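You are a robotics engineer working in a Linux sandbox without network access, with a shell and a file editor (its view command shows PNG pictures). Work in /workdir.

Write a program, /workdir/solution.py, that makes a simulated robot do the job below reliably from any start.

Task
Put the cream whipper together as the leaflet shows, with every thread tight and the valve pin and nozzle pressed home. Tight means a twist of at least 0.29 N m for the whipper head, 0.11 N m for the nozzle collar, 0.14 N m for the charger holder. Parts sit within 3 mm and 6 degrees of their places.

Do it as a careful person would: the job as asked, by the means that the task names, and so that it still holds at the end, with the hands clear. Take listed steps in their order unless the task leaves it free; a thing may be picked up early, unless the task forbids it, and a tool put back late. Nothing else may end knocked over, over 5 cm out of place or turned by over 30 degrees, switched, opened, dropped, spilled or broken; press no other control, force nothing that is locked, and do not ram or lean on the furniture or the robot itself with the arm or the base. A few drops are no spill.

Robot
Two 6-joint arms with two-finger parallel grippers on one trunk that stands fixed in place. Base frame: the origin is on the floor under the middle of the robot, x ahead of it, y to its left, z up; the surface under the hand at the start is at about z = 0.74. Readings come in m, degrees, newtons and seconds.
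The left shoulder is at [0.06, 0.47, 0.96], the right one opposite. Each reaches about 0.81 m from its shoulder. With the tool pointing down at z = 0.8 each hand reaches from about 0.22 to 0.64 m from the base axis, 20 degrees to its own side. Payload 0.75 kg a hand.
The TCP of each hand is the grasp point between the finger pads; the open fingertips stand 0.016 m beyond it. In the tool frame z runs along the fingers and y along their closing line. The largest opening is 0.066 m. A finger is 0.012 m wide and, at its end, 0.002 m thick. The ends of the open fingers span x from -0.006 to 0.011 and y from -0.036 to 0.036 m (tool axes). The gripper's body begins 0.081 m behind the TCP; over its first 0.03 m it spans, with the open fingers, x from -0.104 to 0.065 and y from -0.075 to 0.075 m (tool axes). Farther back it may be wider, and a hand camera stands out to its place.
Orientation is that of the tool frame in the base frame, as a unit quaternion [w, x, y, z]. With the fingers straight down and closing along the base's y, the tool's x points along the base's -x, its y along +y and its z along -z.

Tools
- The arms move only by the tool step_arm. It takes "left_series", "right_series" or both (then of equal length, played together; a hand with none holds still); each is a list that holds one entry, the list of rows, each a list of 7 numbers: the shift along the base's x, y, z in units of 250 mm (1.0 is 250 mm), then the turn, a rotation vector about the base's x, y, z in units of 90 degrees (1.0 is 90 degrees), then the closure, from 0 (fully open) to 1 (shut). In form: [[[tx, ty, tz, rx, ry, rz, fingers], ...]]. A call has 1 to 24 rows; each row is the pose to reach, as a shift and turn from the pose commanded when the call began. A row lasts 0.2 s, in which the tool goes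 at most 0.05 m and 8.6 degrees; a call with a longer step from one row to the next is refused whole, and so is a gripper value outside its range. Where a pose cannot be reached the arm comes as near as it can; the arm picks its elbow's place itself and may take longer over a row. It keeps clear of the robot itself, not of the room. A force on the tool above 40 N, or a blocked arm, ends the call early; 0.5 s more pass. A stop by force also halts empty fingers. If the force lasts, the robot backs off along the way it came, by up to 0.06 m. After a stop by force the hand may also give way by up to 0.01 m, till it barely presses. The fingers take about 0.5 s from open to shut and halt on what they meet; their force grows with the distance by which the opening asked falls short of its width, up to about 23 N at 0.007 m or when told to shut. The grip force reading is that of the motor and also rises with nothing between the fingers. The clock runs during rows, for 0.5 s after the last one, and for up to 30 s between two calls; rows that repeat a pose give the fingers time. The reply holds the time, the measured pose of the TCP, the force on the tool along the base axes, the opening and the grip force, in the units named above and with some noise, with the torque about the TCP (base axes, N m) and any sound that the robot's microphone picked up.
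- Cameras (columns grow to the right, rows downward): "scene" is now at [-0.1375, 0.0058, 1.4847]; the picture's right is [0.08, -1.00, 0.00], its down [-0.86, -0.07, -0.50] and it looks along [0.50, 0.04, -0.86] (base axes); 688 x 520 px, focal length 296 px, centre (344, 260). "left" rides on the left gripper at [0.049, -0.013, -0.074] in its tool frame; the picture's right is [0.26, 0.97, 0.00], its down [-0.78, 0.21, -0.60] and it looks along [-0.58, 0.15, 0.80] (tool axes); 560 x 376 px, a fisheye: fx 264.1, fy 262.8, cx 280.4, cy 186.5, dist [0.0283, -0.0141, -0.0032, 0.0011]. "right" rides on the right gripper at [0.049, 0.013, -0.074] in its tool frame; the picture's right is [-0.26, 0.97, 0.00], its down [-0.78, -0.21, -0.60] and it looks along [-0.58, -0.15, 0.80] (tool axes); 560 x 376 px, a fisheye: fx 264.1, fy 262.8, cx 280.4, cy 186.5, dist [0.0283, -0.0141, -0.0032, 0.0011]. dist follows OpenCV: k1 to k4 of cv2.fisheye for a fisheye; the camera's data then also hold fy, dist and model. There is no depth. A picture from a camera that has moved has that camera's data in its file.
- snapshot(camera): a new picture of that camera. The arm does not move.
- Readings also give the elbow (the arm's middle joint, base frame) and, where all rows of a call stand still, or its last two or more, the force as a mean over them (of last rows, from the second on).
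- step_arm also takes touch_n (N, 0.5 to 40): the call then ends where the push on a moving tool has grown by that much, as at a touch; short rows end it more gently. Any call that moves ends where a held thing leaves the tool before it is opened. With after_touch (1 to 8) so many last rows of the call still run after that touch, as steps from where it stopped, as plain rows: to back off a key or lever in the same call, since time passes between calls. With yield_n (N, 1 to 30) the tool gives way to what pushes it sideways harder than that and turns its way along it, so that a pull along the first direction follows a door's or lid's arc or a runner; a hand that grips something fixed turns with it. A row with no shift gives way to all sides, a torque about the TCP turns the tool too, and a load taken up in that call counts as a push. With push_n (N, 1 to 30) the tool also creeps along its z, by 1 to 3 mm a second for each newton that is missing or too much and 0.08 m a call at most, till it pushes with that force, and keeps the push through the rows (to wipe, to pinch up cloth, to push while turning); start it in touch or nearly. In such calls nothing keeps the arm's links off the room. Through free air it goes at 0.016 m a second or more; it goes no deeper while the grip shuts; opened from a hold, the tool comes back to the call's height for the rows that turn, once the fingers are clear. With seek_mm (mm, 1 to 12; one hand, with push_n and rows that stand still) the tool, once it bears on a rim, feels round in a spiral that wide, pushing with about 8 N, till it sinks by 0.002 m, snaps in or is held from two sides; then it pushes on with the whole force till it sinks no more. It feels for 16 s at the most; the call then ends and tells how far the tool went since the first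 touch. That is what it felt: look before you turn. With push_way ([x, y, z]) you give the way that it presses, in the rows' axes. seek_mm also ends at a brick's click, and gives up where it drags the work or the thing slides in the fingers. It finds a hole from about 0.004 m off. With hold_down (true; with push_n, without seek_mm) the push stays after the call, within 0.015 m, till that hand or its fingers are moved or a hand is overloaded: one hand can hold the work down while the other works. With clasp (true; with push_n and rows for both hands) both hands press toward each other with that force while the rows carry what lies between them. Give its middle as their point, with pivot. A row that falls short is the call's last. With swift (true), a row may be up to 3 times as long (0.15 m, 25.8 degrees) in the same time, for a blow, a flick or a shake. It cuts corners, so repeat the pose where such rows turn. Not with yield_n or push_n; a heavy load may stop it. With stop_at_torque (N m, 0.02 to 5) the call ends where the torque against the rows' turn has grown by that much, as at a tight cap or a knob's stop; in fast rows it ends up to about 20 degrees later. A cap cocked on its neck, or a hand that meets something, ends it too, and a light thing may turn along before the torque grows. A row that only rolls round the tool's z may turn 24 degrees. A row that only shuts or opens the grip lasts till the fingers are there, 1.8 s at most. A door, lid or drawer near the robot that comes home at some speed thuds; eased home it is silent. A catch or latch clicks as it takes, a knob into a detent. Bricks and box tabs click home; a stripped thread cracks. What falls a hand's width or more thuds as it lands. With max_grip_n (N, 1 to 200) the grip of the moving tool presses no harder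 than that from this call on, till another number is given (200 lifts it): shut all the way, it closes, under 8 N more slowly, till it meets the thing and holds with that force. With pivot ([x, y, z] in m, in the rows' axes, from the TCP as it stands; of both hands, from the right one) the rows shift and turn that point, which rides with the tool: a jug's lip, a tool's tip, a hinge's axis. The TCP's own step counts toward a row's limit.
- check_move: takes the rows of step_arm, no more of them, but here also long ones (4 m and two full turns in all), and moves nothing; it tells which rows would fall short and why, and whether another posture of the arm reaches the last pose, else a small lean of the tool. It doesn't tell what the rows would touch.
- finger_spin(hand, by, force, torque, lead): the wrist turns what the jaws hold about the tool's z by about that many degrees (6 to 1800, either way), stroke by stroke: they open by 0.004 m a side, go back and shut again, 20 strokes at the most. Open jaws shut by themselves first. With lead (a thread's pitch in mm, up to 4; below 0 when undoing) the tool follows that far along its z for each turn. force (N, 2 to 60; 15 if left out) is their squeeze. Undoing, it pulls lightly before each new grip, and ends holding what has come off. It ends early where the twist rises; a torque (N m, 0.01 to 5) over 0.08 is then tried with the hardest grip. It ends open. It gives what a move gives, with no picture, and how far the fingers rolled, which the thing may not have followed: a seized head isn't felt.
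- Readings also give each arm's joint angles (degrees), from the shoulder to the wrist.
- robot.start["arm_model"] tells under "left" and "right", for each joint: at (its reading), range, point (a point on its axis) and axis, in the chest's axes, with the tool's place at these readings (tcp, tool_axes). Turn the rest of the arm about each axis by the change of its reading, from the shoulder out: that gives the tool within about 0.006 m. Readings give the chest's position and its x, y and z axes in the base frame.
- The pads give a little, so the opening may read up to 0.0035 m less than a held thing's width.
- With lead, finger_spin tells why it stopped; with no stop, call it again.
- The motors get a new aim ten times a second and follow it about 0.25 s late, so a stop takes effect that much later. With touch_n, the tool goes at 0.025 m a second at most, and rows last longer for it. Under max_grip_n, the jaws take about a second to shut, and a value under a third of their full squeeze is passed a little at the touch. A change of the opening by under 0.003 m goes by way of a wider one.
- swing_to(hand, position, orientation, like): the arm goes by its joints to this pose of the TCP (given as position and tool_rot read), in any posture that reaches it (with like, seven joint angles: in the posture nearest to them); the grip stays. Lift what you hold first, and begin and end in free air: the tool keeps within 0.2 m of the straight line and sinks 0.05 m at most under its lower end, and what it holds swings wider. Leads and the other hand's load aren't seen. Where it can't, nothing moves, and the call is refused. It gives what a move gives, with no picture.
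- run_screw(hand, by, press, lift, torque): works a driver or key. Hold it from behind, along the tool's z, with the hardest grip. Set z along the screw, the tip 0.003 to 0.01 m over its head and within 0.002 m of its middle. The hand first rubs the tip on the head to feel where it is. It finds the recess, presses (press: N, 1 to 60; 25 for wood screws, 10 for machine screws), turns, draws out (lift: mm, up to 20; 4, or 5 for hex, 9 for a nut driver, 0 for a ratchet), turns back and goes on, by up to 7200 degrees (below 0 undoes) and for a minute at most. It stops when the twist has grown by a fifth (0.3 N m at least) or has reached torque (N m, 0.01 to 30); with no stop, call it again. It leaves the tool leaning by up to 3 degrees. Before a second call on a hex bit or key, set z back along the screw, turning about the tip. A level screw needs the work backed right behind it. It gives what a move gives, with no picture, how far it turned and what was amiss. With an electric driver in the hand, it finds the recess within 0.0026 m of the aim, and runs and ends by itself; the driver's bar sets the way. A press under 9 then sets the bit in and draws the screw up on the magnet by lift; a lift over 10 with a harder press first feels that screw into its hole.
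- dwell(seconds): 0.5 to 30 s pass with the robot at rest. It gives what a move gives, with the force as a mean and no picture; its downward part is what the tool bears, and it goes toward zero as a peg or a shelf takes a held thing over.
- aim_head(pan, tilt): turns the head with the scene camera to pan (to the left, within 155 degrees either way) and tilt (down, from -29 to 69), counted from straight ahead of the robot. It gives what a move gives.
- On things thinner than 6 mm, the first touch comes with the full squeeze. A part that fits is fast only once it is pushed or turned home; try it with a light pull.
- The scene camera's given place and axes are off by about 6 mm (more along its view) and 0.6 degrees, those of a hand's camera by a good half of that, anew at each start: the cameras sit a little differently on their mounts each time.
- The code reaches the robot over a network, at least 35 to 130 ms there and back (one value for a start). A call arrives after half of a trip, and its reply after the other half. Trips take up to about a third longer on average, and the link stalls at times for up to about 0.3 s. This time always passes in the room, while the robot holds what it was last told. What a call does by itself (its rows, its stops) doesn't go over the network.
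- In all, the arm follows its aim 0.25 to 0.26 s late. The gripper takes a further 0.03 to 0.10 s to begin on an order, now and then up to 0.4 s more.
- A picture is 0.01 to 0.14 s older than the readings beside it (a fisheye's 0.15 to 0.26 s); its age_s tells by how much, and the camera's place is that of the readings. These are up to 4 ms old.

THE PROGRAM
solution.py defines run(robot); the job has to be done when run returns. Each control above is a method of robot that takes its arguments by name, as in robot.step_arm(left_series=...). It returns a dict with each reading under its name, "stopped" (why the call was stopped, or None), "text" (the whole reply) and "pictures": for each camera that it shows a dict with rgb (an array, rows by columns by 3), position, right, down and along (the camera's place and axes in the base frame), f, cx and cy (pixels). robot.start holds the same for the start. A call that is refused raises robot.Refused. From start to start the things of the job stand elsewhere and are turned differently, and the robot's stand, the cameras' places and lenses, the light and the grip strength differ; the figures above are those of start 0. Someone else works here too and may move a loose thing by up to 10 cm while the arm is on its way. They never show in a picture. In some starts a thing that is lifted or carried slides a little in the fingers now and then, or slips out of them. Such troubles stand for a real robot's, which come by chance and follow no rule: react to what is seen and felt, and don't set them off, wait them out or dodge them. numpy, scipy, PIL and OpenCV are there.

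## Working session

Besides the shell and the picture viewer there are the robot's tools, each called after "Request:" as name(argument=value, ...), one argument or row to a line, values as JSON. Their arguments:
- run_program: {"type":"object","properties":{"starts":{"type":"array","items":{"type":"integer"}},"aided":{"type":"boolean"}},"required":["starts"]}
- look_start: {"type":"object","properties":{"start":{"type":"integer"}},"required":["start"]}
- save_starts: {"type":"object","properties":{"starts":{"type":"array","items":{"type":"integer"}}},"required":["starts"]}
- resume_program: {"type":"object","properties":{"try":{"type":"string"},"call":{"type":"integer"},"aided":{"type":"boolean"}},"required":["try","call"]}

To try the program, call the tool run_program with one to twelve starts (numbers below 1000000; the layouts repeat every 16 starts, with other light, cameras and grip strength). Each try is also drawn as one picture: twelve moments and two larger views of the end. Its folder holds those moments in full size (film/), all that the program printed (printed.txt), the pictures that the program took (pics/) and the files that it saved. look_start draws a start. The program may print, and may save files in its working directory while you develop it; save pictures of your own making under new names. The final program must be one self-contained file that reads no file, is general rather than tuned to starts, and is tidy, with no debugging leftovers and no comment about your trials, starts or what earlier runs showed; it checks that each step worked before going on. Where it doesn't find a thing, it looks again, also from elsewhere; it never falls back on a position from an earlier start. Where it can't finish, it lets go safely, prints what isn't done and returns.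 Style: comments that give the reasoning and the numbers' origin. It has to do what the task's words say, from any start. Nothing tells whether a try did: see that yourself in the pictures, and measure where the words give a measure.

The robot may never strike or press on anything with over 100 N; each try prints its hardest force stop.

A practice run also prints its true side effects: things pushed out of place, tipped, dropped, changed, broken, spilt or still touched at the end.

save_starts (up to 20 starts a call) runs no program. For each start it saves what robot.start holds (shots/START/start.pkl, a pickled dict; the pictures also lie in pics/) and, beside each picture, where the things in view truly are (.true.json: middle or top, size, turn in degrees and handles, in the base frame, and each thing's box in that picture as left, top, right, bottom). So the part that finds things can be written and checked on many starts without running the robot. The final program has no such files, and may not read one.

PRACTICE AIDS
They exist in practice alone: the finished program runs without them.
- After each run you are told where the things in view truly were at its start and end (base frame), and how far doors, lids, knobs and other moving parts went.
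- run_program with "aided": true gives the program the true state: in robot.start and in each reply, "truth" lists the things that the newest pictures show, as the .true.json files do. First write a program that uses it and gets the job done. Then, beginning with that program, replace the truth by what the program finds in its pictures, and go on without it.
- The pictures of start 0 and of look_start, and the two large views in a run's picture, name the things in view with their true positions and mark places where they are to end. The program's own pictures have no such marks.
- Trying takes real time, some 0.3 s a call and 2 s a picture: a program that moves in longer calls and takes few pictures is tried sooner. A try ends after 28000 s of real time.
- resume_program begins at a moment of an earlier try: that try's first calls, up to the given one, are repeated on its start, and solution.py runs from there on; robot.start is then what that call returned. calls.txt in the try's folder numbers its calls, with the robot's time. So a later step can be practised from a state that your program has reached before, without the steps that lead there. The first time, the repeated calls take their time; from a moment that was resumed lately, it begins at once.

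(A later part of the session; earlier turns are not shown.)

```bash
cd /workdir/dev; cat src/10_kin.py src/20_shapes.py
```

```text
from contextlib import suppress
from functools import partial
from itertools import product

import cv2
import numpy as np
from scipy.spatial import ConvexHull
from scipy.spatial.transform import Rotation

MM = 0.001
DEG = np.pi / 180
ROUND = np.arange(-180, 180, 15) * DEG
UP = np.array([0.0, 0.0, 1.0])
DOWN = np.diag([-1.0, 1.0, -1.0])  # fingers straight down, closing along the base's y
HANDS = ("left", "right")


class Trouble(Exception):
    """A step did not work out; whoever catches this looks again and retries, or gives up."""


# ---------------------------------------------------------------------------------------------
# Geometry. A pose is a 4 x 4 matrix; a twist is (rotation vector, shift) about a pose's origin.
# ---------------------------------------------------------------------------------------------

def rot_y(a):
    return np.array([[np.cos(a), 0, np.sin(a)], [0, 1, 0], [-np.sin(a), 0, np.cos(a)]])


def rot_z(a):
    return np.array([[np.cos(a), -np.sin(a), 0], [np.sin(a), np.cos(a), 0], [0, 0, 1]])


def rot_exp(v):
    return cv2.Rodrigues(np.asarray(v, float))[0]


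def rot_log(R):
    return Rotation.from_matrix(R).as_rotvec()


def skew(v):
    return np.array([[0, -v[2], v[1]], [v[2], 0, -v[0]], [-v[1], v[0], 0]])


def unit(v):
    return v / (np.linalg.norm(v, axis=-1, keepdims=True) + 1e-12)


def apart(a, b):
    """The distance in the table's plane."""
    return np.linalg.norm((a - b)[..., :2], axis=-1)


def wrap(a):
    return (a + np.pi) % (2 * np.pi) - np.pi


def pose(p=(0, 0, 0), R=np.eye(3)):
    T = np.eye(4)
    T[:3, :3], T[:3, 3] = R, p
    return T


def inverse(T):
    return pose(-T[:3, :3].T @ T[:3, 3], T[:3, :3].T)


def carry(T, points):
    return np.asarray(points) @ T[:3, :3].T + T[:3, 3]


def shifted(T, d):
    return pose(T[:3, 3] + d, T[:3, :3])


def twisted(T, twist):
    return pose(T[:3, 3] + twist[3:], rot_exp(twist[:3]) @ T[:3, :3])


def twist_between(A, B):
    return np.r_[rot_log(B[:3, :3] @ A[:3, :3].T), B[:3, 3] - A[:3, 3]]


def turn_onto(a, b):
    """The smallest rotation that takes direction a to direction b."""
    axis = np.cross(a, b)
    return rot_exp(unit(axis) * np.arctan2(np.linalg.norm(axis), a @ b))


def yaw_of(T):
    return np.arctan2(T[1, 0], T[0, 0])


class Chain:
    """One arm's kinematics: base yaw, shoulder, elbow and a roll-pitch-roll wrist."""

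    def __init__(self, model, chest):
        real = [0, 1, 3, 4, 5, 6]  # the model's third joint is a dummy
        at = np.array(model["at"])[real] * DEG
        point = np.array(model["point"]) + chest
        self.limits = np.array(model["range"])[real] * DEG
        self.sign = np.sign(model["axis"][0][2])  # the two arms count mirrored
        self.shoulder = point[1]
        upper = point[3] - point[1]
        self.upper = np.linalg.norm(upper)
        self.fore = np.linalg.norm(point[5] - point[3])
        self.hand = np.linalg.norm(np.array(model["tcp"]) + chest - point[5])
        # The elbow sits off the upper arm's line by a fixed angle.
        self.bend = np.arctan2(upper[:2] @ unit(point[5, :2] - point[1, :2]), upper[2]) - at[1]

    def frames(self, q):
        """The joints' axes, a point on each of them, and the tool's pose."""
        base = rot_z(self.sign * q[0])
        elbow = self.shoulder + (base @ rot_y(q[1] + self.bend))[:, 2] * self.upper
        fore = base @ rot_y(q[1] + q[2])
        wrist = elbow + fore[:, 2] * self.fore
        rolled = fore @ rot_z(self.sign * q[3])
        tool = rolled @ rot_y(q[4]) @ rot_z(self.sign * q[5])
        axes = np.array([self.sign * UP, base[:, 1], base[:, 1], self.sign * fore[:, 2],
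                         rolled[:, 1], self.sign * tool[:, 2]])
        points = np.array([self.shoulder, self.shoulder, elbow, wrist, wrist, wrist])
        return axes, points, pose(wrist + tool[:, 2] * self.hand, tool)

    def forward(self, q):
        return self.frames(q)[2]

    def jacobian(self, q):
        axes, points, T = self.frames(q)
        return np.vstack([axes.T, np.cross(axes, T[:3, 3] - points).T])

    def weight(self, q):
        """Gravity's torque on each joint, for upper arm, forearm and hand of 0.8, 0.7, 0.7 kg."""
        axes, points, T = self.frames(q)
        middles = [points[1:3].mean(0), points[2:4].mean(0), points[3] + 0.08 * T[:3, 2]]
        arms = np.cross(np.array(middles) - points[:, None], -9.81 * UP)
        carried = np.array([[0.8, 0.7, 0.7]] * 2 + [[0, 0.7, 0.7]] + [[0, 0, 0.7]] * 3)
        return np.einsum("jkc,jk,jc->j", arms, carried, axes)

    def solve(self, T):
        """Joint angles for a tool pose (elbow up, forearm rolled least), or None if too far."""
        w = T[:3, 3] - self.hand * T[:3, 2] - self.shoulder
        c = (w @ w - self.upper ** 2 - self.fore ** 2) / (2 * self.upper * self.fore)
        if abs(c) > 1:
            return None
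        elbow, heading = np.arccos(c), np.arctan2(w[1], w[0])
        lean = np.arctan2(np.hypot(w[0], w[1]), w[2]) - np.arctan2(
            self.fore * np.sin(elbow), self.upper + self.fore * np.cos(elbow))
        M = (rot_z(heading) @ rot_y(lean + elbow)).T @ T[:3, :3]
        side = 1.0 if M[0, 2] >= 0 else -1.0
        return np.array([self.sign * heading, lean - self.bend, elbow + self.bend,
                         self.sign * np.arctan2(side * M[1, 2], side * M[0, 2]),
                         side * np.arccos(np.clip(M[2, 2], -1, 1)),
                         self.sign * np.arctan2(side * M[2, 1], -side * M[2, 0])])

    def room(self, q):
        """The least angle to a joint's end; a nearly stretched elbow counts as an end."""
        stretch = (q[2] - self.bend - 12 * DEG) / 2
        return min((q - self.limits[:, 0]).min(), (self.limits[:, 1] - q).min(), stretch)

    def blend(self, q, T):
        """Joint readings come in 0.1 degree and the pose in 0.1 mm: this uses the best of both."""
        weight = 1 / np.r_[[0.08 * DEG] * 3, [0.1 * MM] * 3]
        J = self.jacobian(q) * weight[:, None]
        miss = twist_between(self.forward(q), T) * weight
        return q + np.linalg.solve(J.T @ J + np.eye(6) / (0.1 * DEG) ** 2, J.T @ miss)




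# ---------------------------------------------------------------------------------------------
# Shapes, measured in close pictures of the parts. Sizes are in mm; each part stands on z = 0
# the way up that it has in the leaflet.
# ---------------------------------------------------------------------------------------------

def block(x, y, z, rounding=0, R=np.eye(3)):
    """A box to keep clear of, by its spans in mm; `rounding` widens it all round its z."""
    spans = np.array([x, y, z]) * MM
    return pose(R @ spans.mean(1), R), np.ptp(spans, axis=1) / 2, rounding * MM


class Shape:
    """Turned solids about upright axes, plus straight edges.

    A solid is (x, y, profile). The profile runs from the foot up the outside and down the
    inside, as (radius, height, shows): `shows` has "c" if the circle there makes a good edge in
    a picture, and "s" if the side from there to the next point makes a good silhouette.
    A line is (from, to, facing): it only shows from the side that `facing` points to.
    """

    def __init__(self, colour, solids=(), lines=(), blocks=()):
        self.colour, self.blocks, self.bulges = colour, list(blocks), list(blocks)
        self.circles, self.sides, walls = [], [], [np.zeros((0, 6))]
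        for x, y, profile in solids:
            for (r0, z0, shows), (r1, z1, _) in zip(profile, profile[1:] + profile[:1]):
                wall = np.array([x, y, r0, z0, r1, z1 + 1e-3 * (z0 == z1)]) * MM
                if r0 or r1:
                    walls.append(wall[None])
                if "c" in shows:
                    self.circles.append(wall[:4])
                if "s" in shows:
                    self.sides.append(wall)
                if z1 > z0 and r0:
                    self.blocks.append(block((x, x), (y, y), (z0, z1), max(r0, r1)))
        self.walls = np.vstack(walls)
        self.lines = [(np.array(a) * MM, np.array(b) * MM, np.array(n)) for a, b, n in lines]
        ring = np.arange(16) * np.pi / 8
        self.hull = np.array([(x + r * np.cos(a), y + r * np.sin(a), z)
                              for x, y, r, z in self.walls[:, :4] for a in ring]
                             + [end for line in self.lines for end in line[:2]])
        self.height = self.hull[:, 2].max()
        self.radius = max((r for _, _, r, _ in self.circles), default=0)
        self.middle = UP * self.height / 2
        self.core = Shape(colour, solids[:1]) if len(solids) > 1 else self

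    def stays(self, R):
        """Whether it can stay turned by R: a slim part does not stand on a narrow top."""
        top = np.hypot(*self.hull[self.hull[:, 2] > self.height - MM, :2].T).max()
        return R[2, 2] > -0.5 or top > 0.2 * self.height

    def resting(self, spot, R):
        """The pose, turned by R, in which it rests on the point `spot` with its middle over it."""
        return pose(spot - (R @ self.middle) * [1, 1, 0] - UP * (self.hull @ R[2]).min(), R)

    def outline(self, eye, step):
        """Points on the edges seen from `eye`, about `step` apart, and the edges' directions."""
        points, tangents = [], []

        def straight(a, b):
            n = int(np.clip(np.linalg.norm(b - a) / step, 2, 20))
            points.append(a + np.outer((np.arange(n) + 1) / (n + 1), b - a))
            tangents.append(np.tile(unit(b - a), (n, 1)))

        for x, y, r, z in self.circles:
            a = np.linspace(0, 2 * np.pi, int(np.clip(2 * np.pi * r / step, 8, 40)), endpoint=False)
            points.append(np.c_[x + r * np.cos(a), y + r * np.sin(a), z + 0 * a])
            tangents.append(np.c_[-np.sin(a), np.cos(a), 0 * a])
        for x, y, r0, z0, r1, z1 in self.sides:
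            # A cone's silhouettes lie where the line of sight grazes it.
            graze = (r0 + (r1 - r0) * (eye[2] - z0) / (z1 - z0)) / np.hypot(eye[0] - x, eye[1] - y)
            for turn in (-1, 1) if abs(graze) < 0.95 else ():
                a = np.arctan2(eye[1] - y, eye[0] - x) + turn * np.arccos(graze)
                straight(*(np.array([x + r * np.cos(a), y + r * np.sin(a), z])
                           for r, z in ((r0, z0), (r1, z1))))
        for a, b, facing in self.lines:
            if (eye - a) @ facing >= 0:
                straight(a, b)
        return np.vstack(points), np.vstack(tangents)

    def hides(self, points, eye):
        """Which points lie behind one of the solids' walls, as seen from `eye`."""
        x, y, r0, z0, r1, z1 = self.walls.T
        far = np.linalg.norm(eye - points, axis=1, keepdims=True)
        dx, dy, dz = ((eye - points) / far).T[..., None]
        px, py, pz = points[:, :1] - x, points[:, 1:2] - y, points[:, 2:]
        slope = (r1 - r0) / (z1 - z0)
        r = r0 + slope * (pz - z0)
        a = dx * dx + dy * dy - (slope * dz) ** 2 + 1e-12
        b = px * dx + py * dy - r * slope * dz
        square = b * b - a * (px * px + py * py - r * r)
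        hidden = np.zeros(len(points), bool)
        for root in (-1, 1):
            t = (root * np.sqrt(np.maximum(square, 0)) - b) / a
            along = (pz + t * dz - z0) / (z1 - z0)
            hidden |= ((square > 0) & (t > MM) & (t < far) & (along >= 0) & (along <= 1)).any(1)
        return hidden


def visible_edges(shown, hiding, eye, focal):
    """The edges, some 4 pixels apart, of (shape, pose) pairs that other such pairs don't hide."""
    points, tangents = [], []
    for shape, T in shown:
        own = carry(inverse(T), eye)
        at, along = shape.outline(own, 4 * np.linalg.norm(own - shape.middle) / focal)
        points.append(carry(T, at))
        tangents.append(along @ T[:3, :3].T)
    points, tangents = np.vstack(points), np.vstack(tangents)
    for shape, T in hiding:
        into = inverse(T)
        seen = ~shape.hides(carry(into, points), carry(into, eye))
        points, tangents = points[seen], tangents[seen]
    return points, tangents


def tray_lines():
    """A side's foot bounds the blue where its wall faces the camera, else its top does."""
    lines = []
    for turn, (foot, top, half) in enumerate([(133.9, 135, 83), (94.6, 95, 123)] * 2):
        R = rot_z(turn * np.pi / 2)
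        for out, z, way in ((foot, 0, 1), (top, 12.2, -1)):
            lines.append((R @ [out, -half, z], R @ [out, half, z], way * R[:, 0]))
    return lines


def loop_lines(*corners):
    return [(a, b, (0, 0, 0)) for a, b in zip(corners, corners[1:] + corners[:1])]


def finger_shape(width):
    """Both fingers' outlines in the tool's frame: the far edge, the tip and the back."""
    lines = []
    for side in (-1, 1):
        for a, b, facing in (((-2.9, 0.1, 14), (-24.1, 6.0, -45), -side),
                             ((7, 0, 16.5), (-2, 0, 16.5), -side),
                             ((8.45, 3.45, 13), (14.1, 15.4, -15), 0)):
            a, b = ((x, side * (width / MM / 2 + y), z) for x, y, z in (a, b))
            lines.append((a, b, (0, facing, 0)))
    return Shape(None, lines=lines)


# What one finger covers in its camera's picture, as two convex lumps: blade and knuckle.
# The second number counts outward from the pad.
FINGER_LUMPS = [np.array(lump) * MM for lump in (
    [(-2.5, 0, 16.5), (8, 0, 16.5), (8, 2.5, 16.5), (-2.5, 2.5, 16.5), (-32, 8, -67),
     (16, 4, -25), (16, 20, -25), (-32, 30, -67), (16, 8, -67), (16, 30, -67)],
    [(x, y, z) for x, z in ((14, -24), (22, -28), (26, -36), (26, -46), (14, -67), (0, -40))
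     for y in (4 - (z + 24) / 10, 22 - (z + 24) / 2.5)])]


def lever_lines():
    """The head's lever, a wedge. A top edge shows well only with the head's top behind it."""
    def corner(side, y, z):
        return 7 * side, y, z
    lines = [(corner(-1, y, z), corner(1, y, z), facing) for y, z, facing in (
        (14, 36.4, (0, 1, 0)), (14, 31.3, (0, -1, 0)), (35.6, 39.8, (0, -1, 1)))]
    for side in (-1, 1):
        lines += [(corner(side, 14, 36.4), corner(side, 35.6, 39.8), (-side, 0, 0)),
                  (corner(side, 14, 31.3), corner(side, 25.8, 31.3), (side, 0, 0)),
                  (corner(side, 25.8, 31.3), corner(side, 36.5, 38.8), (side, 0, 0))]
    return lines


TRAY_HALF, TRAY_FLOOR = np.array([135, 95]) * MM, 4 * MM
OUTLET, INLET = -14, 16  # along the head's x; its lever points along its y

SHAPES = {
    "tray": Shape("blue", lines=tray_lines(), blocks=[
        *(block((-133, 133), (y, y), (0, 12), 2) for y in (-93, 93)),
        *(block((x, x), (-93, 93), (0, 12), 2) for x in (-133, 133)),
        # A socket and a peg, 5 mm off the middle one way or the other as the tray is turned.
        *(block((-5, 5), (y, y), (0, 18), 9) for y in (-50, 50))]),
    "leaflet": Shape(None, lines=loop_lines((-209.7, -95.8, 5), (209.7, -95.8, 5),
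                                            (209.7, 54, 265), (-209.7, 54, 265)), blocks=[
        block((-210, 210), (-96, 97), (0, 10)),
        block((-210, 210), (-86, -30), (-44, 258), 0, rot_exp([-30 * DEG, 0, 0]))]),
    "bottle": Shape(None, [(0, 0, [
        (0, 0, ""), (32.2, 0, "c"), (33, 1, "s"), (33, 124.5, "c"), (30.9, 129.5, "c"),
        (23.5, 129.5, "s"), (23.5, 151.3, "c"), (21.9, 151.3, "c"), (21.9, 100, ""), (0, 100, "")])]),
    "gasket": Shape("red", [(0, 0, [
        (25.3, 0, "c"), (29.7, 0, "c"), (29.7, 7.4, "c"), (25.3, 7.4, "c")])]),
    "sieve": Shape(None, [(0, 0, [
        (0, 0, ""), (19.2, 0, "c"), (20, 1, "s"), (20, 23.3, ""), (23.2, 23.3, "cs"),
        (23.3, 31.3, "c"), (17.6, 31.3, "c"), (17.6, 3, ""), (0, 3, "")])]),
    "head": Shape(None, [
        (0, 0, [(0, 0, ""), (30, 0, "cs"), (30, 29.4, "c"), (27.4, 31.3, "c"), (0, 31.3, "")]),
        (OUTLET, 0, [(0, 31.3, ""), (8.1, 31.3, "cs"), (8, 41.2, ""), (7.7, 41.7, "c"),
                     (5.5, 41.7, "c"), (5.5, 31.3, "")]),
        (INLET, 0, [(0, 31.3, ""), (5.9, 31.3, "cs"), (5.9, 43.5, ""), (4.8, 44.4, "c"),
                    (0, 44.4, "")])],
        lever_lines(), [block((-7, 7), (14, 36.5), (31, 40))]),
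    "pin": Shape("brass", [(0, 0, [
        (0, 0, ""), (3.6, 0, "c"), (4.6, 1, "s"), (4.6, 9.8, ""), (6, 9.8, "cs"), (6, 21.1, "c"),
        (5.4, 22, "c"), (0, 22, "")])]),
    "collar": Shape("black", [(0, 0, [
        (0, 0, ""), (12, 0, "cs"), (12, 27.6, "c"), (6, 27.6, "s"), (6, 37.6, ""), (4.7, 38.5, "c"),
        (0, 38.5, "")])]),
    "nozzle": Shape("red", [(0, 0, [
        (0, 0, ""), (9.2, 0, "cs"), (9.2, 12.6, "s"), (6.9, 29.5, "c"), (4.7, 29.5, "c"),
        (4.7, 5, ""), (0, 5, "")])]),
    "holder": Shape(None, [(0, 0, [
        (0, 0, ""), (12.5, 0, "cs"), (12.4, 78, ""), (6.9, 85.8, "c"), (0, 85.8, "")])]),
}
PARTS = ("bottle", "gasket", "sieve", "head", "pin", "collar", "nozzle", "holder")
```

```bash
cd /workdir/dev; cat src/25_picture.py src/30_world.py
```

```text
# ---------------------------------------------------------------------------------------------
# Pictures.
# ---------------------------------------------------------------------------------------------

class Picture:
    """One picture with its lens, its colours sorted into classes and its edges."""

    BINS = 12  # edge directions are told apart in steps of 15 degrees

    def __init__(self, camera, data):
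        self.camera = camera
        self.focal = np.array([data["f"], data.get("fy", data["f"])])
        self.centre = np.array([data["cx"], data["cy"]])
        self.fisheye = data["dist"] if data.get("model") == "fisheye" else None
        left, _, right = np.linalg.svd(np.array([data[k] for k in ("right", "down", "along")]).T)
        self.pose = pose(data["position"], left @ right)
        rgb = np.asarray(data["rgb"], np.float32)
        self.size = np.array(rgb.shape[1::-1])
        # The lens blurs in linear light, so only there does an edge keep its place.
        self.light = cv2.GaussianBlur((rgb / 255) ** 2.2, (0, 0), 0.5)
        soft = cv2.GaussianBlur(rgb, (0, 0), 0.8)
        self.colours = self.sort_colours(soft)
        # A coloured part's edges lie within 3 pixels of its colour; steel takes on any.
        self.tints = {name: cv2.dilate(np.uint8(mask), np.ones((7, 7))) > 0
                      for name, mask in [*self.colours.items(), (None, soft[..., 0] >= 0)]}
        # Edges must stand out of the grain, which the median slope of the picture measures.
        dx, dy = cv2.Sobel(soft, cv2.CV_32F, 1, 0), cv2.Sobel(soft, cv2.CV_32F, 0, 1)
        self.grain = np.median(np.hypot(dx, dy).max(2)[soft.mean(2) > 40])
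        self.edges = self.edge_distances(soft, 6 + 1.5 * self.grain)
        self.clear = np.ones(rgb.shape[:2], np.uint8)  # 0 where the robot is in the way
        if self.fisheye is not None:
            v, u = np.indices(rgb.shape[:2])
            self.clear[np.hypot(u - self.centre[0], v - self.centre[1]) > 1.06 * self.focal[0]] = 0

    @staticmethod
    def sort_colours(soft):
        """Red, brass, blue and black pixels. Most of the room is grey, which sets the white.

        Brass that mirrors the blue tray looks green.
        """
        level = np.log(soft + 8)
        grey = level.mean(2)
        red, blue = (level[..., k] - level[..., 1] for k in (0, 2))
        lit = (grey > np.log(60)) & (grey < np.log(230))
        red, blue = red - np.median(red[lit]), blue - np.median(blue[lit])
        around = cv2.morphologyEx(grey, cv2.MORPH_CLOSE, np.ones((61, 61)))
        return {"red": (red > 0.3) & (red > -2 * blue),
                "brass": np.where(red > 0, (blue < -0.2) & (red < -2 * blue), (blue < 0) & (red < -0.2)),
                "blue": (blue > 0.2) & (red < -0.15),
                "black": (grey < around - 0.45) & (grey < np.log(85)) & (blue < 0.3) & (red < 0.2)}

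    def edge_distances(self, soft, least):
        """For each direction, the distance to the nearest edge that runs so, in quarter pixels."""
        dx, dy = cv2.Sobel(soft, cv2.CV_32F, 1, 0), cv2.Sobel(soft, cv2.CV_32F, 0, 1)
        edge = cv2.Canny(dx.astype(np.int16), dy.astype(np.int16), least, 1.8 * least,
                         L2gradient=True) > 0
        twice = np.arctan2(np.atleast_3d(2 * dx * dy).sum(2), np.atleast_3d(dx * dx - dy * dy).sum(2))
        layers = (np.uint8(~edge | (np.cos(twice - 2 * np.pi * k / self.BINS) < np.cos(40 * DEG)))
                  for k in range(self.BINS))
        return np.array([np.uint8(4 * cv2.distanceTransform(layer, cv2.DIST_L2, 5).clip(0, 63) + 0.5)
                         for layer in layers])

    def pixels(self, points):
        X = (points - self.pose[:3, 3]) @ self.pose[:3, :3]
        if self.fisheye is None:
            return X[..., :2] / np.maximum(X[..., 2:], MM) * self.focal + self.centre
        r = np.hypot(X[..., :1], X[..., 1:2]) + 1e-12
        angle = np.minimum(np.arctan2(r, X[..., 2:]), 1.7)
        bent = angle * np.polyval([*self.fisheye[::-1], 1], angle * angle)
        return X[..., :2] * (bent / r) * self.focal + self.centre

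    def slopes(self, points):
        """The points' pixels, and how these change as the points shift."""
        uv = self.pixels(points + np.eye(4, 3)[:, None] * 1e-6)
        return uv[3], np.moveaxis(uv[:3] - uv[3], 0, -1) / 1e-6

    def normals(self, points, tangents):
        t = unit(self.pixels(points + 0.1 * MM * tangents) - self.pixels(points))
        return np.stack([t[..., 1], -t[..., 0]], -1)

    def at(self, layer, uv, *first):
        """A layer's values at these pixels; off the picture, those of its border."""
        u, v = np.moveaxis(np.clip(uv + 0.5, 0, self.size - 1).astype(int), -1, 0)
        return layer[(*first, v, u)]

    def shows(self, uv, clear):
        return ((uv > 3) & (uv < self.size - 4)).all(-1) & (self.at(clear, uv) > 0)

    def direction(self, normals):
        turn = np.arctan2(normals[..., 1], normals[..., 0]) / np.pi
        return np.round(turn * self.BINS).astype(int) % self.BINS

    def gaps(self, edges, uv, normals):
        return self.at(edges, uv, self.direction(normals)) / 4

    def cover(self, clear, points, margin):
        """Blanks what the convex lump round these points covers, and `margin` pixels more."""
        # The outline is convex on a flat film; a fisheye then bends its sides.
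        eye = self.pose[:3, 3]
        toward = turn_onto(UP, unit(points.mean(0) - eye))
        X = (points - eye) @ toward
        X = X / np.maximum(X[:, 2:], MM)
        rim = X[ConvexHull(X[:, :2]).vertices]
        rim = np.linspace(unit(rim), unit(np.roll(rim, -1, 0)), 8, axis=1).reshape(-1, 3)
        if toward[:, 2] @ self.pose[:3, 2] > 0:
            rim = np.clip(self.pixels(eye + rim @ toward.T), -3000, 3000).round().astype(np.int32)
            cv2.fillPoly(clear, [rim], 0)
            cv2.polylines(clear, [rim], True, 0, 2 * margin)

    def snap(self, layer, uv, normals, reach):
        """How far along each normal the likeliest edge lies, and whether there is one."""
        steps = np.arange(-reach - 1, reach + 1.1, 0.5)
        line = np.float32(uv[:, None] + steps[:, None] * normals[:, None])
        light = np.atleast_3d(cv2.remap(layer, line, None, cv2.INTER_CUBIC,
                                        borderMode=cv2.BORDER_REPLICATE))
        slope = np.linalg.norm(light[:, 2:] - light[:, :-2], axis=2)
        level = 255 * np.maximum(light, 0) ** (1 / 2.2)
        contrast = abs(level[:, 3:-1] - level[:, 1:-3]).max(2)
        before, here, after, steps = slope[:, :-2], slope[:, 1:-1], slope[:, 2:], steps[2:-2]
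        peak = (here > before) & (here >= after) & (contrast > 0.8 + self.grain / 5)
        worth = peak * np.sqrt(contrast) * np.exp(-(steps / reach) ** 2)
        best = np.arange(len(uv)), worth.argmax(1)
        bend = np.minimum(before - 2 * here + after, -1e-9)[best]
        return steps[best[1]] + 0.25 * (before - after)[best] / bend, worth[best] > 0


# ---------------------------------------------------------------------------------------------
# What is where. One Kalman filter holds the things' poses together with the robot's own errors
# (joint offsets, camera mounts), so every picture of a known shape also calibrates the arm.
# ---------------------------------------------------------------------------------------------

def spread(tilt=0.0, yaw=0.0, flat=0.0, z=0.0):
    """A twist's standard deviations from degrees and mm."""
    return np.array([tilt * DEG, tilt * DEG, yaw * DEG, flat * MM, flat * MM, z * MM])


TABLE_Z = 0.74
FITS = 0.55  # a thing is seen when this share of its edges is found
PRIORS = {
    "joints": np.array([2, 2, 2, 3, 3, 4]) * DEG,  # the task: 2 to 6 degrees at the fingers
    "flex": spread(0.15, 0.15, 1.0, 1.0),  # what joint offsets do not explain; it fades with travel
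    "camera": spread(0.3, 0.3, 3, 3),  # the task: half of the scene camera's error
    "scene": spread(0.6, 0.6, 6, 8),
    "table": spread(z=4),
}


class World:
    def __init__(self, link):
        self.link = link
        self.random = np.random.default_rng(0)
        names = [hand + " " + kind for hand in HANDS for kind in ("joints", "flex", "camera")]
        names += ["scene", "table", *SHAPES]
        self.slot = {name: slice(6 * k, 6 * k + 6) for k, name in enumerate(names)}
        self.x = np.zeros(6 * len(names))
        self.cov = np.diag(np.concatenate(
            [PRIORS.get(name.split()[-1], np.zeros(6)) for name in names]) ** 2)
        # Each frame is a twist in x away from `base`, its pose in its parent's frame.
        self.base, self.parent = {"table": pose(UP * TABLE_Z)}, {"table": None}
        self.unseen = 0  # while parts are being looked for, the arms stay above this height
        self.last = {hand: link.drives[hand].q for hand in HANDS}
        for hand in HANDS:
            given = Picture(hand, link.robot.start["pictures"][hand]).pose
            self.base[hand + " camera"] = inverse(self.pose(hand)) @ given
            self.parent[hand + " camera"] = hand

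    # -- frames ---------------------------------------------------------------------------------

    def frame(self, name):
        """A frame's pose, and the Jacobian of its twist by the state."""
        J = np.zeros((6, len(self.x)))
        if name is None:
            return np.eye(4), J
        if name in HANDS:
            drive, joints, flex = self.link.drives[name], *(
                self.slot[name + kind] for kind in (" joints", " flex"))
            q = drive.q + self.x[joints]
            J[:, joints], J[:, flex] = drive.chain.jacobian(q), np.eye(6)
            return twisted(drive.chain.forward(q), self.x[flex]), J
        above, J = self.frame(self.parent[name])
        T = above @ self.local(name)
        J[3:] -= skew(T[:3, 3] - above[:3, 3]) @ J[:3]
        J[:, self.slot[name]] += np.kron(np.eye(2), above[:3, :3])
        return T, J

    def pose(self, name):
        return self.frame(name)[0]

    def local(self, name):
        return twisted(self.base[name], self.x[self.slot[name]])

    def things(self):
        return [name for name in SHAPES if name in self.parent]

    def rides_on(self, name, other):
        return name == other or (self.parent.get(name) and self.rides_on(self.parent[name], other))

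    def lowest(self, name):
        """The thing that stands on the table and bears this one."""
        return name if self.parent[name] not in SHAPES else self.lowest(self.parent[name])

    def riders(self, name):
        """The thing itself and all that it bears."""
        return [other for other in self.things() if self.rides_on(other, name)]

    def hull(self, name):
        """Points round a thing and all that it bears, in its own frame."""
        return np.vstack([carry(T, shape.hull) for shape, T in self.group(self.riders(name), name)])

    def ground(self, spots):
        """The height over the table of what a thing would stand on there: the table or the tray."""
        inside = abs(carry(inverse(self.local("tray")), spots)[..., :2]) < TRAY_HALF
        return TRAY_FLOOR * inside.all(-1)

    def put(self, name, parent, local, doubt):
        """Sets a frame anew, forgetting what was known of it."""
        slot = self.slot[name]
        self.parent[name], self.base[name], self.x[slot] = parent, local, 0
        self.cov[slot], self.cov[:, slot] = 0, 0
        self.loosen(name, doubt)

    def stand(self, name, P, doubt):
        """Enters a thing as resting on the table in about this pose, give or take `doubt` mm."""
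        shape, upright = SHAPES[name], P[2, 2] > 0.9
        spot = carry(P, shape.middle) * [1, 1, 0]
        P = shape.resting(spot + UP * self.ground(spot), rot_z(yaw_of(P)) if upright else P[:3, :3])
        self.put(name, "table", P, spread(0, 4, doubt, 0) if upright else spread(5, 8, doubt, 1.5))

    def loosen(self, name, doubt, about=None):
        """Adds doubt; its turns are about the frame's origin, or a point in the parent's frame."""
        root = np.diag(doubt)
        if about is not None:
            root[3:] -= skew(self.local(name)[:3, 3] - about) @ root[:3]
        self.cov[self.slot[name], self.slot[name]] += root @ root.T

    def hand_over(self, name, parent):
        """Lets a thing ride on another frame from now on, where it is."""
        (T, J), (above, K) = self.frame(name), self.frame(parent)
        K[3:] -= skew(T[:3, 3] - above[:3, 3]) @ K[:3]
        F = np.eye(len(self.x))
        F[self.slot[name]] = np.kron(np.eye(2), above[:3, :3].T) @ (J - K)
        self.cov = F @ self.cov @ F.T
        self.parent[name], self.base[name] = parent, inverse(above) @ T
        self.x[self.slot[name]] = 0

    def fade(self):
        """After travel, the error that an arm had at its last place no longer holds."""
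        for hand, drive in self.link.drives.items():
            keep = np.exp(-np.linalg.norm(drive.q - self.last[hand]) / (60 * DEG))
            slot = self.slot[hand + " flex"]
            self.x[slot] *= keep
            self.cov[slot] *= keep
            self.cov[:, slot] *= keep
            self.loosen(hand + " flex", PRIORS["flex"] * np.sqrt(1 - keep ** 2))
            self.last[hand] = drive.q

    # -- matching shapes to pictures --------------------------------------------------------------

    def aim(self, picture):
        """Gives the picture its camera's present pose; returns that pose's Jacobian."""
        picture.pose, J = self.frame("scene" if picture.camera == "scene"
                                     else picture.camera + " camera")
        return J

    def group(self, names, frame):
        """These things as (shape, pose in that frame) pairs."""
        into = inverse(self.pose(frame))
        return [(SHAPES[name], into @ self.pose(name)) for name in names]

    def outline(self, picture, name):
        """The edges that nothing known hides, of a thing or a hand's fingers, in its own frame."""
        if name in HANDS:
            shape, hiding = finger_shape(self.link.drives[name].width), []
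        else:
            shape, hiding = SHAPES[name], self.group(self.things(), name)
        eye = carry(inverse(self.pose(name)), picture.pose[:3, 3])
        return visible_edges([(shape, pose())], hiding, eye, picture.focal[0])

    def project(self, picture, name, points, tangents):
        """Pixels and normals of a thing's points, and the pixels' Jacobian by the state."""
        K = self.aim(picture)
        T, J = self.frame(name)
        points = carry(T, points)
        uv, slope = picture.slopes(points)
        own, camera = (np.concatenate([np.cross((points - origin[:3, 3])[:, None], slope), slope], -1)
                       for origin in (T, picture.pose))
        return uv, picture.normals(points, tangents @ T[:3, :3].T), own @ J - camera @ K

    def guess(self, picture, edges, uv, normals, moves):
        """The best-matching state in standard deviations from the mean, by narrowing samples."""
        _, size, ways = np.linalg.svd(moves.reshape(-1, moves.shape[-1]), full_matrices=False)
        size = size[:6] / np.sqrt(len(uv))
        ways = ways[:6][size > 0.6]
        if not len(ways):
            return np.zeros(moves.shape[-1])
        size, moves = size[:len(ways)], moves @ ways.T
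        best, blur = np.zeros((1, len(ways))), 1.5 * size[0]
        while blur > 0.5:
            noise = self.random.normal(size=(1200, len(ways))) * np.minimum(1.5, blur / size)
            tried = np.vstack([best, best[np.arange(1200) % len(best)] + noise])
            at = uv + np.einsum("pck,hk->hpc", moves, tried)
            near = np.exp(-(picture.gaps(edges, at, normals) / max(1.3, blur / 4)) ** 2)
            score = np.where(picture.shows(at, picture.clear), near, 0.3).mean(1)
            best = tried[np.argsort(0.012 * (tried ** 2).sum(1) - score)[:12]]
            blur /= 2.5
        return best[0] @ ways

    def fit(self, picture, name):
        """Matches one thing (or a hand's fingers) and updates the state if it fits.

        Returns the share of its edges that were found, or 0 if too little of it is in view.
        """
        self.aim(picture)
        points, tangents = self.outline(picture, name)
        uv, normals, J = self.project(picture, name, points, tangents)
        if picture.shows(uv, picture.clear).sum() < max(10, 0.3 * len(uv)):
            return 0
        edges, passes = picture.edges, [(picture.light, reach) for reach in (3, 2, 2)]
        if name == "tray":
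            # The rim has several edges side by side; only the outer one bounds the blue.
            blue = cv2.GaussianBlur(np.float32(picture.colours["blue"]), (0, 0), 1.2)
            edges, passes[:1] = picture.edge_distances(255 * blue, 100), [(blue, 12), (blue, 4)]
        variance, ways = np.linalg.eigh(self.cov)
        root = ways * np.sqrt(np.maximum(variance, 0))
        start, h = self.x, self.guess(picture, edges, uv, normals, J @ root)
        # A point is good to 0.4 pixel, and the shapes to 0.25 mm.
        far = np.linalg.norm(carry(self.pose(name), points) - picture.pose[:3, 3], axis=1)
        doubt = np.hypot(0.4, 0.25 * MM * picture.focal[0] / far)
        for layer, reach in passes:
            self.x = start + root @ h
            uv, normals, J = self.project(picture, name, points, tangents)
            shown = picture.shows(uv, picture.clear)
            gap, found = picture.snap(layer, uv, normals, reach)
            A = np.einsum("pc,pck->pk", normals, J) @ root
            wanted = np.where(found, gap, 0) + A @ h
            for _ in range(4):
                weight = (shown & found) / (doubt ** 2 + (wanted - A @ h) ** 2)
                information = np.eye(len(h)) + A.T @ (A * weight[:, None])
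                h = np.linalg.solve(information, A.T @ (weight * wanted))
        hits = shown & found & (abs(wanted - A @ h) < 0.3 + doubt)
        if name in PARTS:
            hits &= picture.at(picture.tints[SHAPES[name].colour], uv)
        share = hits.sum() / max(shown.sum(), 10) * (h @ h < 36)
        if share >= FITS:
            self.x, self.cov = start + root @ h, root @ np.linalg.solve(information, root.T)
        else:
            self.x = start
        self.aim(picture)
        return share

    def choose(self, picture, name, poses, enter, least=FITS):
        """Matches a thing, entered in each of these poses. Keeps the best if it fits; tells whether."""
        x, cov = self.x, self.cov
        outcomes = [(least, x, cov, self.base[name])]
        for local in poses:
            self.x, self.cov = x.copy(), cov.copy()
            enter(local)
            outcomes.append((self.fit(picture, name), self.x, self.cov, self.base[name]))
        share, self.x, self.cov, self.base[name] = max(outcomes, key=lambda outcome: outcome[0])
        return share > least

    def prepare(self, picture):
        """Calibrates a hand's camera on its own fingers, then blanks the fingers."""
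        self.fade()
        hand = picture.camera
        if hand == "scene":
            if "scene" not in self.base or not np.allclose(self.base["scene"], picture.pose, atol=0.002):
                self.put("scene", None, picture.pose, PRIORS["scene"])
        elif self.link.drives[hand].closure == 0:
            self.fit(picture, hand)
        self.aim(picture)
        if hand != "scene":
            half = self.link.drives[hand].width / 2
            for side in (-1, 1):
                for lump in FINGER_LUMPS:
                    lump = (lump + [0, half, 0]) * [1, side, 1]
                    picture.cover(picture.clear, carry(self.pose(hand), lump), 3)
```

```bash
cd /workdir/dev; cat src/35_find.py src/40_drive.py
```

```text
# ---------------------------------------------------------------------------------------------
# Finding things whose place is not known: each shape is slid over the table, and scored by the
# share of its edges that the pictures bear out.
# ---------------------------------------------------------------------------------------------

def sheet(x, y, z, step):
    return np.stack(np.meshgrid(*(np.linspace(a, b, 1 + int(np.ceil((b - a) / step - 1e-6)))
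                                  for a, b in (x, y, z))), -1).reshape(-1, 3)


CELL, TILE = 3 * MM, 48 * MM  # a cell is a pixel of the scene camera; over a tile a view is linear
CHANCE = 0.2  # the score of a shape laid over clutter; where it belongs it scores 0.35 to 0.75
FAIR, SURE = 0.3, 0.38
UPRIGHT = [np.eye(3)]
TUMBLED = [rot_y(np.pi)] + [rot_z(heading) @ rot_y(np.pi / 2) for heading in ROUND]


class Finder:
    """Searches pictures whose cameras' poses are known to a few mm, in the table's frame."""

    def __init__(self, world, pictures):
        self.world, self.pictures = world, pictures
        self.table = world.pose("table")

    def boards(self, colour, slack=1.3):
        """For each picture, what an edge at a pixel scores, and whether the pixel counts.

        The layers for the edges' directions lie one under the other, so that one lookup does all.
        """
        boards, worth = [], np.uint8(255 * np.exp(-(np.arange(256) / 4 / slack) ** 2))
        for picture in self.pictures:
            counts = np.pad(picture.clear[3:-3, 3:-3], 3)
            near = cv2.LUT(picture.edges, worth) * (counts * picture.tints[colour])
            board = np.stack(np.broadcast_arrays(near, counts), -1)
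            boards.append(board.reshape(-1, picture.size[0], 2))
        return boards

    def match(self, boards, group, P, reach):
        """Slides a group of shapes up to `reach` from P. Returns the best score and pose."""
        shifts = sheet((-reach, reach), (-reach, reach), (0, 0), CELL)
        side = int(np.sqrt(len(shifts)))
        shifts[:, 2] = self.world.ground(carry(P, group[0][0].middle) + shifts)
        T, moves = self.table @ P, np.float32(np.c_[shifts, np.ones(len(shifts))])
        total, count = 0, 0
        for picture, board in zip(self.pictures, boards):
            uv = picture.pixels(carry(T, group[0][0].middle))
            if not (abs(uv - picture.centre) < picture.size / 2 + 20).all():
                continue
            eye = carry(inverse(T), picture.pose[:3, 3])
            points, tangents = visible_edges(group, group, eye, picture.focal[0])
            points = carry(T, points)
            uv, slopes = picture.slopes(points)
            layer = picture.direction(np.einsum("pck,pk->pc", slopes, tangents @ T[:3, :3].T)[:, ::-1] * [1, -1])
            u, v = (moves @ np.float32(np.c_[slopes[:, k], uv[:, k]].T) for k in (0, 1))
            v = np.clip(v, 0, np.float32(picture.size[1] - 1)) + np.float32(layer * picture.size[1])
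            score, shown = cv2.reduce(cv2.remap(board, u, v, cv2.INTER_NEAREST), 1, cv2.REDUCE_SUM,
                                      dtype=cv2.CV_32F)[:, 0].T
            score = (score / 255 - CHANCE * shown).reshape(side, side)
            # Each view may be off by a cell.
            total += (score + 2 * cv2.dilate(score, np.ones((3, 3)))).ravel() / 3
            count += 0.75 * shown + 0.25 * len(points)
        scores = CHANCE + np.atleast_1d(total / (count + 30))  # few points prove little
        return scores.max(), shifted(P, shifts[scores.argmax()])

    def tiles(self, shape, area):
        """The tiles of this area with a spot round which most views show edges of the right colour."""
        tiles = sheet(*area, (0, 0), TILE)
        spots = tiles[:, None] + sheet((-2, 2), (-2, 2), (0, 0), 1) * TILE / 5 + UP * min(shape.radius, shape.height / 2)
        votes = np.zeros(spots.shape[:2])
        for picture in self.pictures:
            edges = (picture.edges.min(0) == 0) & (picture.clear > 0) & picture.tints[shape.colour]
            free = cv2.distanceTransform(np.uint8(~edges), cv2.DIST_L2, 3)
            uv, slopes = picture.slopes(carry(self.table, spots.reshape(-1, 3)))
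            reach = (shape.radius + 6 * MM) * np.linalg.norm(slopes, axis=2).max(1)
            near = np.where(picture.at(free, uv) < reach, 1, -1)
            votes += (picture.shows(uv, picture.clear) * near).reshape(votes.shape)
        votes = votes.max(1)
        return tiles[votes > 0]

    def group(self, name):
        world = self.world
        return world.group(world.riders(name), name) if name in world.parent else [(SHAPES[name], pose())]

    def cores(self, name):
        """What of a thing, and of all that it bears, is round about its axis."""
        return [(part.core, T) for part, T in self.group(name) if np.hypot(*T[:2, 3]) < 5 * MM]

    def search(self, name, area, turns):
        """The best score and pose of a thing, with all that it bears, turned one of these ways."""
        shape, group = SHAPES[name], self.group(name)
        boards = self.boards(shape.colour)

        def best(group, spots, turns, reach):
            found = [self.match(boards, group, shape.resting(spot, R), reach)
                     for spot in spots for R in turns if shape.stays(R)]
            # With 25 ways to lie, clutter comes to match one of them: each gets a handicap.
            return max(((score - 0.05 * (P[2, 2] < 0.9), P) for score, P in found),
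                       key=lambda pair: pair[0], default=(0, None))

        score, P = best(self.cores(name), self.tiles(shape, area), turns, TILE / 2)
        if score and any(part.lines for part, _ in group):
            spins = [P[:3, :3] @ rot_z(a) for a in np.arange(0, 360, 8) * DEG]
            P = best(group, [carry(P, shape.middle) * [1, 1, 0]], spins, CELL)[1]
        return score, P

    def blank(self, name):
        """Blanks a known thing in all pictures, so that no other one claims its edges."""
        shape, corners = SHAPES[name], np.array(list(product((-1, 1), repeat=3)))
        lumps = [shape.hull] if name in PARTS else [
            carry(T, corners * (half + [rounding, rounding, 0])) for T, half, rounding in shape.blocks]
        for picture, lump in product(self.pictures, lumps):
            picture.cover(picture.clear, carry(self.world.pose(name), lump), 1)

    def identify(self, names, area, last):
        """Enters these things in the world: those still in their `last` pose, then plain cases."""
        self.blank("tray")
        self.blank("leaflet")
        names = sorted(names, key=lambda name: (name != "bottle", SHAPES[name].colour is None,
                                                -SHAPES[name].radius))
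        areas = dict.fromkeys(names, area)
        for turns in (None, UPRIGHT, UPRIGHT + TUMBLED):
            for name in [name for name in names if turns or name in last]:
                colour = SHAPES[name].colour
                score, P = (self.search(name, areas[name], turns) if turns else
                            self.match(self.boards(colour), self.cores(name), last[name], 3 * CELL))
                # No clutter is red or brass, so for such parts less will do.
                if score > (SURE if turns is UPRIGHT else FAIR - 0.08 * (colour in ("red", "brass"))):
                    names.remove(name)
                    self.world.stand(name, P, 4)
                    for part in self.world.riders(name):
                        self.blank(part)
                elif score > FAIR + 0.03:  # it is about there, but may have fallen over
                    areas[name] = P[:2, 3:] + [-TILE, TILE]
        if names:
            raise Trouble("not found: " + ", ".join(names))

    def on_table(self, uv, height):
        """The points at this height over the table that the scene camera has at these pixels."""
        picture = self.pictures[0]
        T = inverse(self.table) @ picture.pose
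        rays = np.c_[(uv - picture.centre) / picture.focal, np.ones(len(uv))] @ T[:3, :3].T
        return T[:3, 3] + rays * (height - T[2, 3]) / rays[:, 2:]

    def tray(self):
        """The tray is the largest blue patch."""
        count, labels, stats, _ = cv2.connectedComponentsWithStats(
            cv2.morphologyEx(np.uint8(self.pictures[0].colours["blue"]), cv2.MORPH_OPEN, np.ones((3, 3))))
        if count > 1:
            patch = np.argwhere(labels == 1 + stats[1:, cv2.CC_STAT_AREA].argmax())[:, ::-1]
            middle, size, turn = cv2.minAreaRect(np.float32(self.on_table(patch, 6 * MM)[:, :2]))
            if np.allclose(sorted(size)[::-1], 2 * TRAY_HALF, atol=0.04):
                return pose([*middle, 0], rot_z((turn + 90 * (size[0] < size[1])) * DEG))
        raise Trouble("the tray is not in view")

    def leaflet(self):
        """The leaflet stands behind the tray, facing the robot."""
        group, tray = [(SHAPES["leaflet"], pose())], self.world.local("tray")[:3, 3]
        spots = tray + sheet((0.12, 0.36), (-0.48, 0.48), (0, 0), TILE)
        boards = self.boards(None, slack=2.5)
        score, P = max((self.match(boards, group, pose(spot, rot_z(turn * DEG)), TILE / 2)
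                        for spot in spots for turn in range(-114, -65, 4)), key=lambda found: found[0])
        if score < SURE:
            raise Trouble("the leaflet is not in view")
        return P

    def front(self):
        """The table's front edge: the first sharp step in brightness from the tray on."""
        picture, tray = self.pictures[0], self.world.local("tray")[:3, 3]
        xs = tray[0] - np.arange(0.11, 0.35, CELL)
        points = np.array([sheet((x, x), (-0.4, 0.2), (0, 0), 0.01) for x in xs])
        uv = picture.pixels(carry(self.table, points))
        across = picture.gaps(picture.edges, uv, picture.normals(carry(self.table, points), np.eye(3)[1]))
        return xs[np.argmax(np.median(across, axis=1) < 1.5)]


# ---------------------------------------------------------------------------------------------
# Driving the joints.
# ---------------------------------------------------------------------------------------------

# A joint comes to rest short of its aim: gravity pulls it down by SAG for each N m, and friction
# holds it within a band of SLACK + LOADED for each N m (degrees, measured with steps to and
# fro). At the fingers that makes up to 15 mm, so every row's aim leads by as much.
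SAG = np.array([0.16, 0.18, 0.15, 0.35, 0.35, 0.35]) * DEG
SLACK = np.array([0.16, 0.15, 0.1, 0.1, 0.1, 0.06]) * DEG
LOADED = np.array([0, 0.1, 0.07, 0, 0, 0]) * DEG
OPEN = 0.066


class Drive:
    """Moves one arm along paths of joint angles, as the motors read them."""

    def __init__(self, link, hand):
        self.link, self.hand = link, hand
        start = link.robot.start
        self.chain = Chain(start["arm_model"][hand], np.array(start["chest position"]))
        self.closure, self.friction = 0.0, np.ones(6)
        self.doubt = np.tile(np.diag([0, 0.3 ** 2]), (6, 1, 1))  # of each joint's aim and friction
        self.read(start)
        self.rebase()

    def read(self, reply):
        w, x, y, z = reply[self.hand + "_tool_rot"]
        T = pose(reply[self.hand + "_position"], Rotation.from_quat([x, y, z, w]).as_matrix())
        self.q = self.chain.blend(np.delete(reply[self.hand + "_joint angles"], 2) * DEG, T)
        self.width = reply[self.hand + "_gripper_width"]
        self.force = np.array(reply[self.hand + "_ft_force"])
        self.twist = -T[:3, 2] @ reply[self.hand + "_moment"]  # against a clockwise turn

    def band(self, q):
        """The middle and half width of the aims at which the joints rest at q."""
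        torque = self.chain.weight(q)
        return q - SAG * torque, self.friction * (SLACK + LOADED * abs(torque))

    def rebase(self):
        """Rows count from the robot's own aim, which it doesn't tell; this guesses it afresh."""
        self.aim = self.band(self.q)[0]
        self.doubt[:, 0], self.doubt[:, :, 0] = 0, 0
        self.doubt[:, 0, 0] = (0.7 * DEG) ** 2

    def learn(self, over, way, travel):
        """What a move leaves over tells of each joint's aim and friction; 0.12 degree is chance."""
        self.doubt[:, 0, 0] += (0.04 * DEG) ** 2 + (0.006 * travel) ** 2
        self.doubt[:, 1, 1] += 0.02 ** 2
        slope = np.c_[abs(way), -way * self.band(self.q)[1] / self.friction]
        shared = np.einsum("jab,jb->ja", self.doubt, slope)
        gain = shared / ((slope * shared).sum(1, keepdims=True) + (0.12 * DEG) ** 2)
        self.aim = self.aim + gain[:, 0] * over
        self.friction = np.clip(self.friction + gain[:, 1] * over, 0.3, 2.5)
        self.doubt -= gain[:, :, None] * shared[:, None]

    def play(self, aims, **options):
        """Sends these joint aims as rows. Returns why the robot stopped early, or None."""
        now = self.chain.forward(self.aim)
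        twists = [twist_between(now, self.chain.forward(aim)) for aim in aims]
        rows = [np.r_[t[3:] / 0.25, t[:3] / (90 * DEG), self.closure].tolist() for t in twists]
        reply = self.link.call("step_arm", **{self.hand + "_series": [rows]}, **options)
        stop = reply["stopped"] or ("out of reach" if "out of reach" in reply["text"] else None)
        self.aim = aims[-1]
        if stop:
            self.rebase()
        return stop

    def follow(self, path, pace=0.034, free=True, **options):
        """Runs along a dense joint path at `pace` m a row. Returns why it stopped, or None."""
        path = np.array(path)
        poses = [self.chain.forward(q) for q in path]
        steps = np.array([twist_between(a, b) for a, b in zip(poses, poses[1:])])
        # A row may go 50 mm and 8.6 degrees; the rest is kept for the change of lead.
        cost = np.maximum(np.linalg.norm(steps[:, 3:], axis=1) / pace,
                          np.linalg.norm(steps[:, :3], axis=1) / (6 * DEG)) + 1e-9
        cost = np.r_[0, np.cumsum(cost)]
        marks = np.linspace(0, cost[-1], int(np.ceil(cost[-1])) + 1)
        knots = np.array([np.interp(marks, cost, path[:, j]) for j in range(6)]).T
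        aims, resting, way = [], knots[0], np.zeros(6)
        for q in knots[1:]:
            # Joints that have under 0.03 degree to go are left where friction holds them.
            going = abs(q - resting) > 0.03 * DEG
            way, resting = np.where(going, np.sign(q - resting), way), np.where(going, q, resting)
            middle, half = self.band(resting)
            aim = middle + way * half
            last = aims[-1] if aims else self.aim
            step = twist_between(self.chain.forward(last), self.chain.forward(aim))
            if np.linalg.norm(step[3:]) > 0.047 or np.linalg.norm(step[:3]) > 8 * DEG:
                aims.append((last + aim) / 2)
            aims.append(aim)
        aims += aims[-1:] * 2  # time to come to rest before a picture
        for k in range(0, len(aims), 24):
            stop = self.play(aims[k:k + 24], **options)
            if stop:
                return stop
        if free:
            self.learn(self.q - resting, way, abs(path[-1] - path[0]).max())
        return None

    def swing(self, q):
        """Goes there by the joints: rows cannot pass through a straight wrist."""
        T = self.chain.forward(self.band(q)[0])
        self.link.call("swing_to", hand=self.hand, position=T[:3, 3].tolist(),
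                       orientation=np.roll(Rotation.from_matrix(T[:3, :3]).as_quat(), 1).tolist(),
                       like=np.insert(q / DEG, 2, 0).tolist())
        self.rebase()

    def bear(self, push, times=1):
        """Presses straight down with this force.

        A lower aim alone would not do: the elbow gives way, and about half as much again would
        push sideways and tip the bottle. So each joint gets the aim that its torque needs.
        """
        for _ in range(times):
            torques = self.chain.jacobian(self.q)[3:].T @ (self.force - push * UP)
            aim = self.aim + SAG * torques
            stop = self.play([*np.linspace(self.aim, aim, 4)[1:], aim, aim])
            if stop:
                raise Trouble(f"the {self.hand} arm was stopped: {stop}")

    def roll(self, angle, pace, **options):
        """Turns the fingers alone, clockwise as seen from behind them, by `pace` a row."""
        aim = self.aim + np.r_[np.zeros(5), self.chain.sign * angle]
        return self.play(np.linspace(self.aim, aim, 1 + int(np.ceil(abs(angle) / pace)))[1:], **options)

    def grip(self, opening, **options):
        self.closure = float(np.clip(1 - opening / OPEN, 0, 1))
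        return self.play([self.aim] * 3, **options)


class Link:
    """The one door to the robot: every reply updates both arms' readings."""

    def __init__(self, robot):
        self.robot, self.heard = robot, ""
        self.drives = {hand: Drive(self, hand) for hand in HANDS}

    def call(self, tool, **arguments):
        try:
            reply = getattr(self.robot, tool)(**arguments)
        except self.robot.Refused as why:
            raise Trouble(f"{tool} was refused: {why}") from why
        self.heard += str(reply.get("heard") or "")
        if "left_position" in reply:
            for drive in self.drives.values():
                drive.read(reply)
        return reply
```

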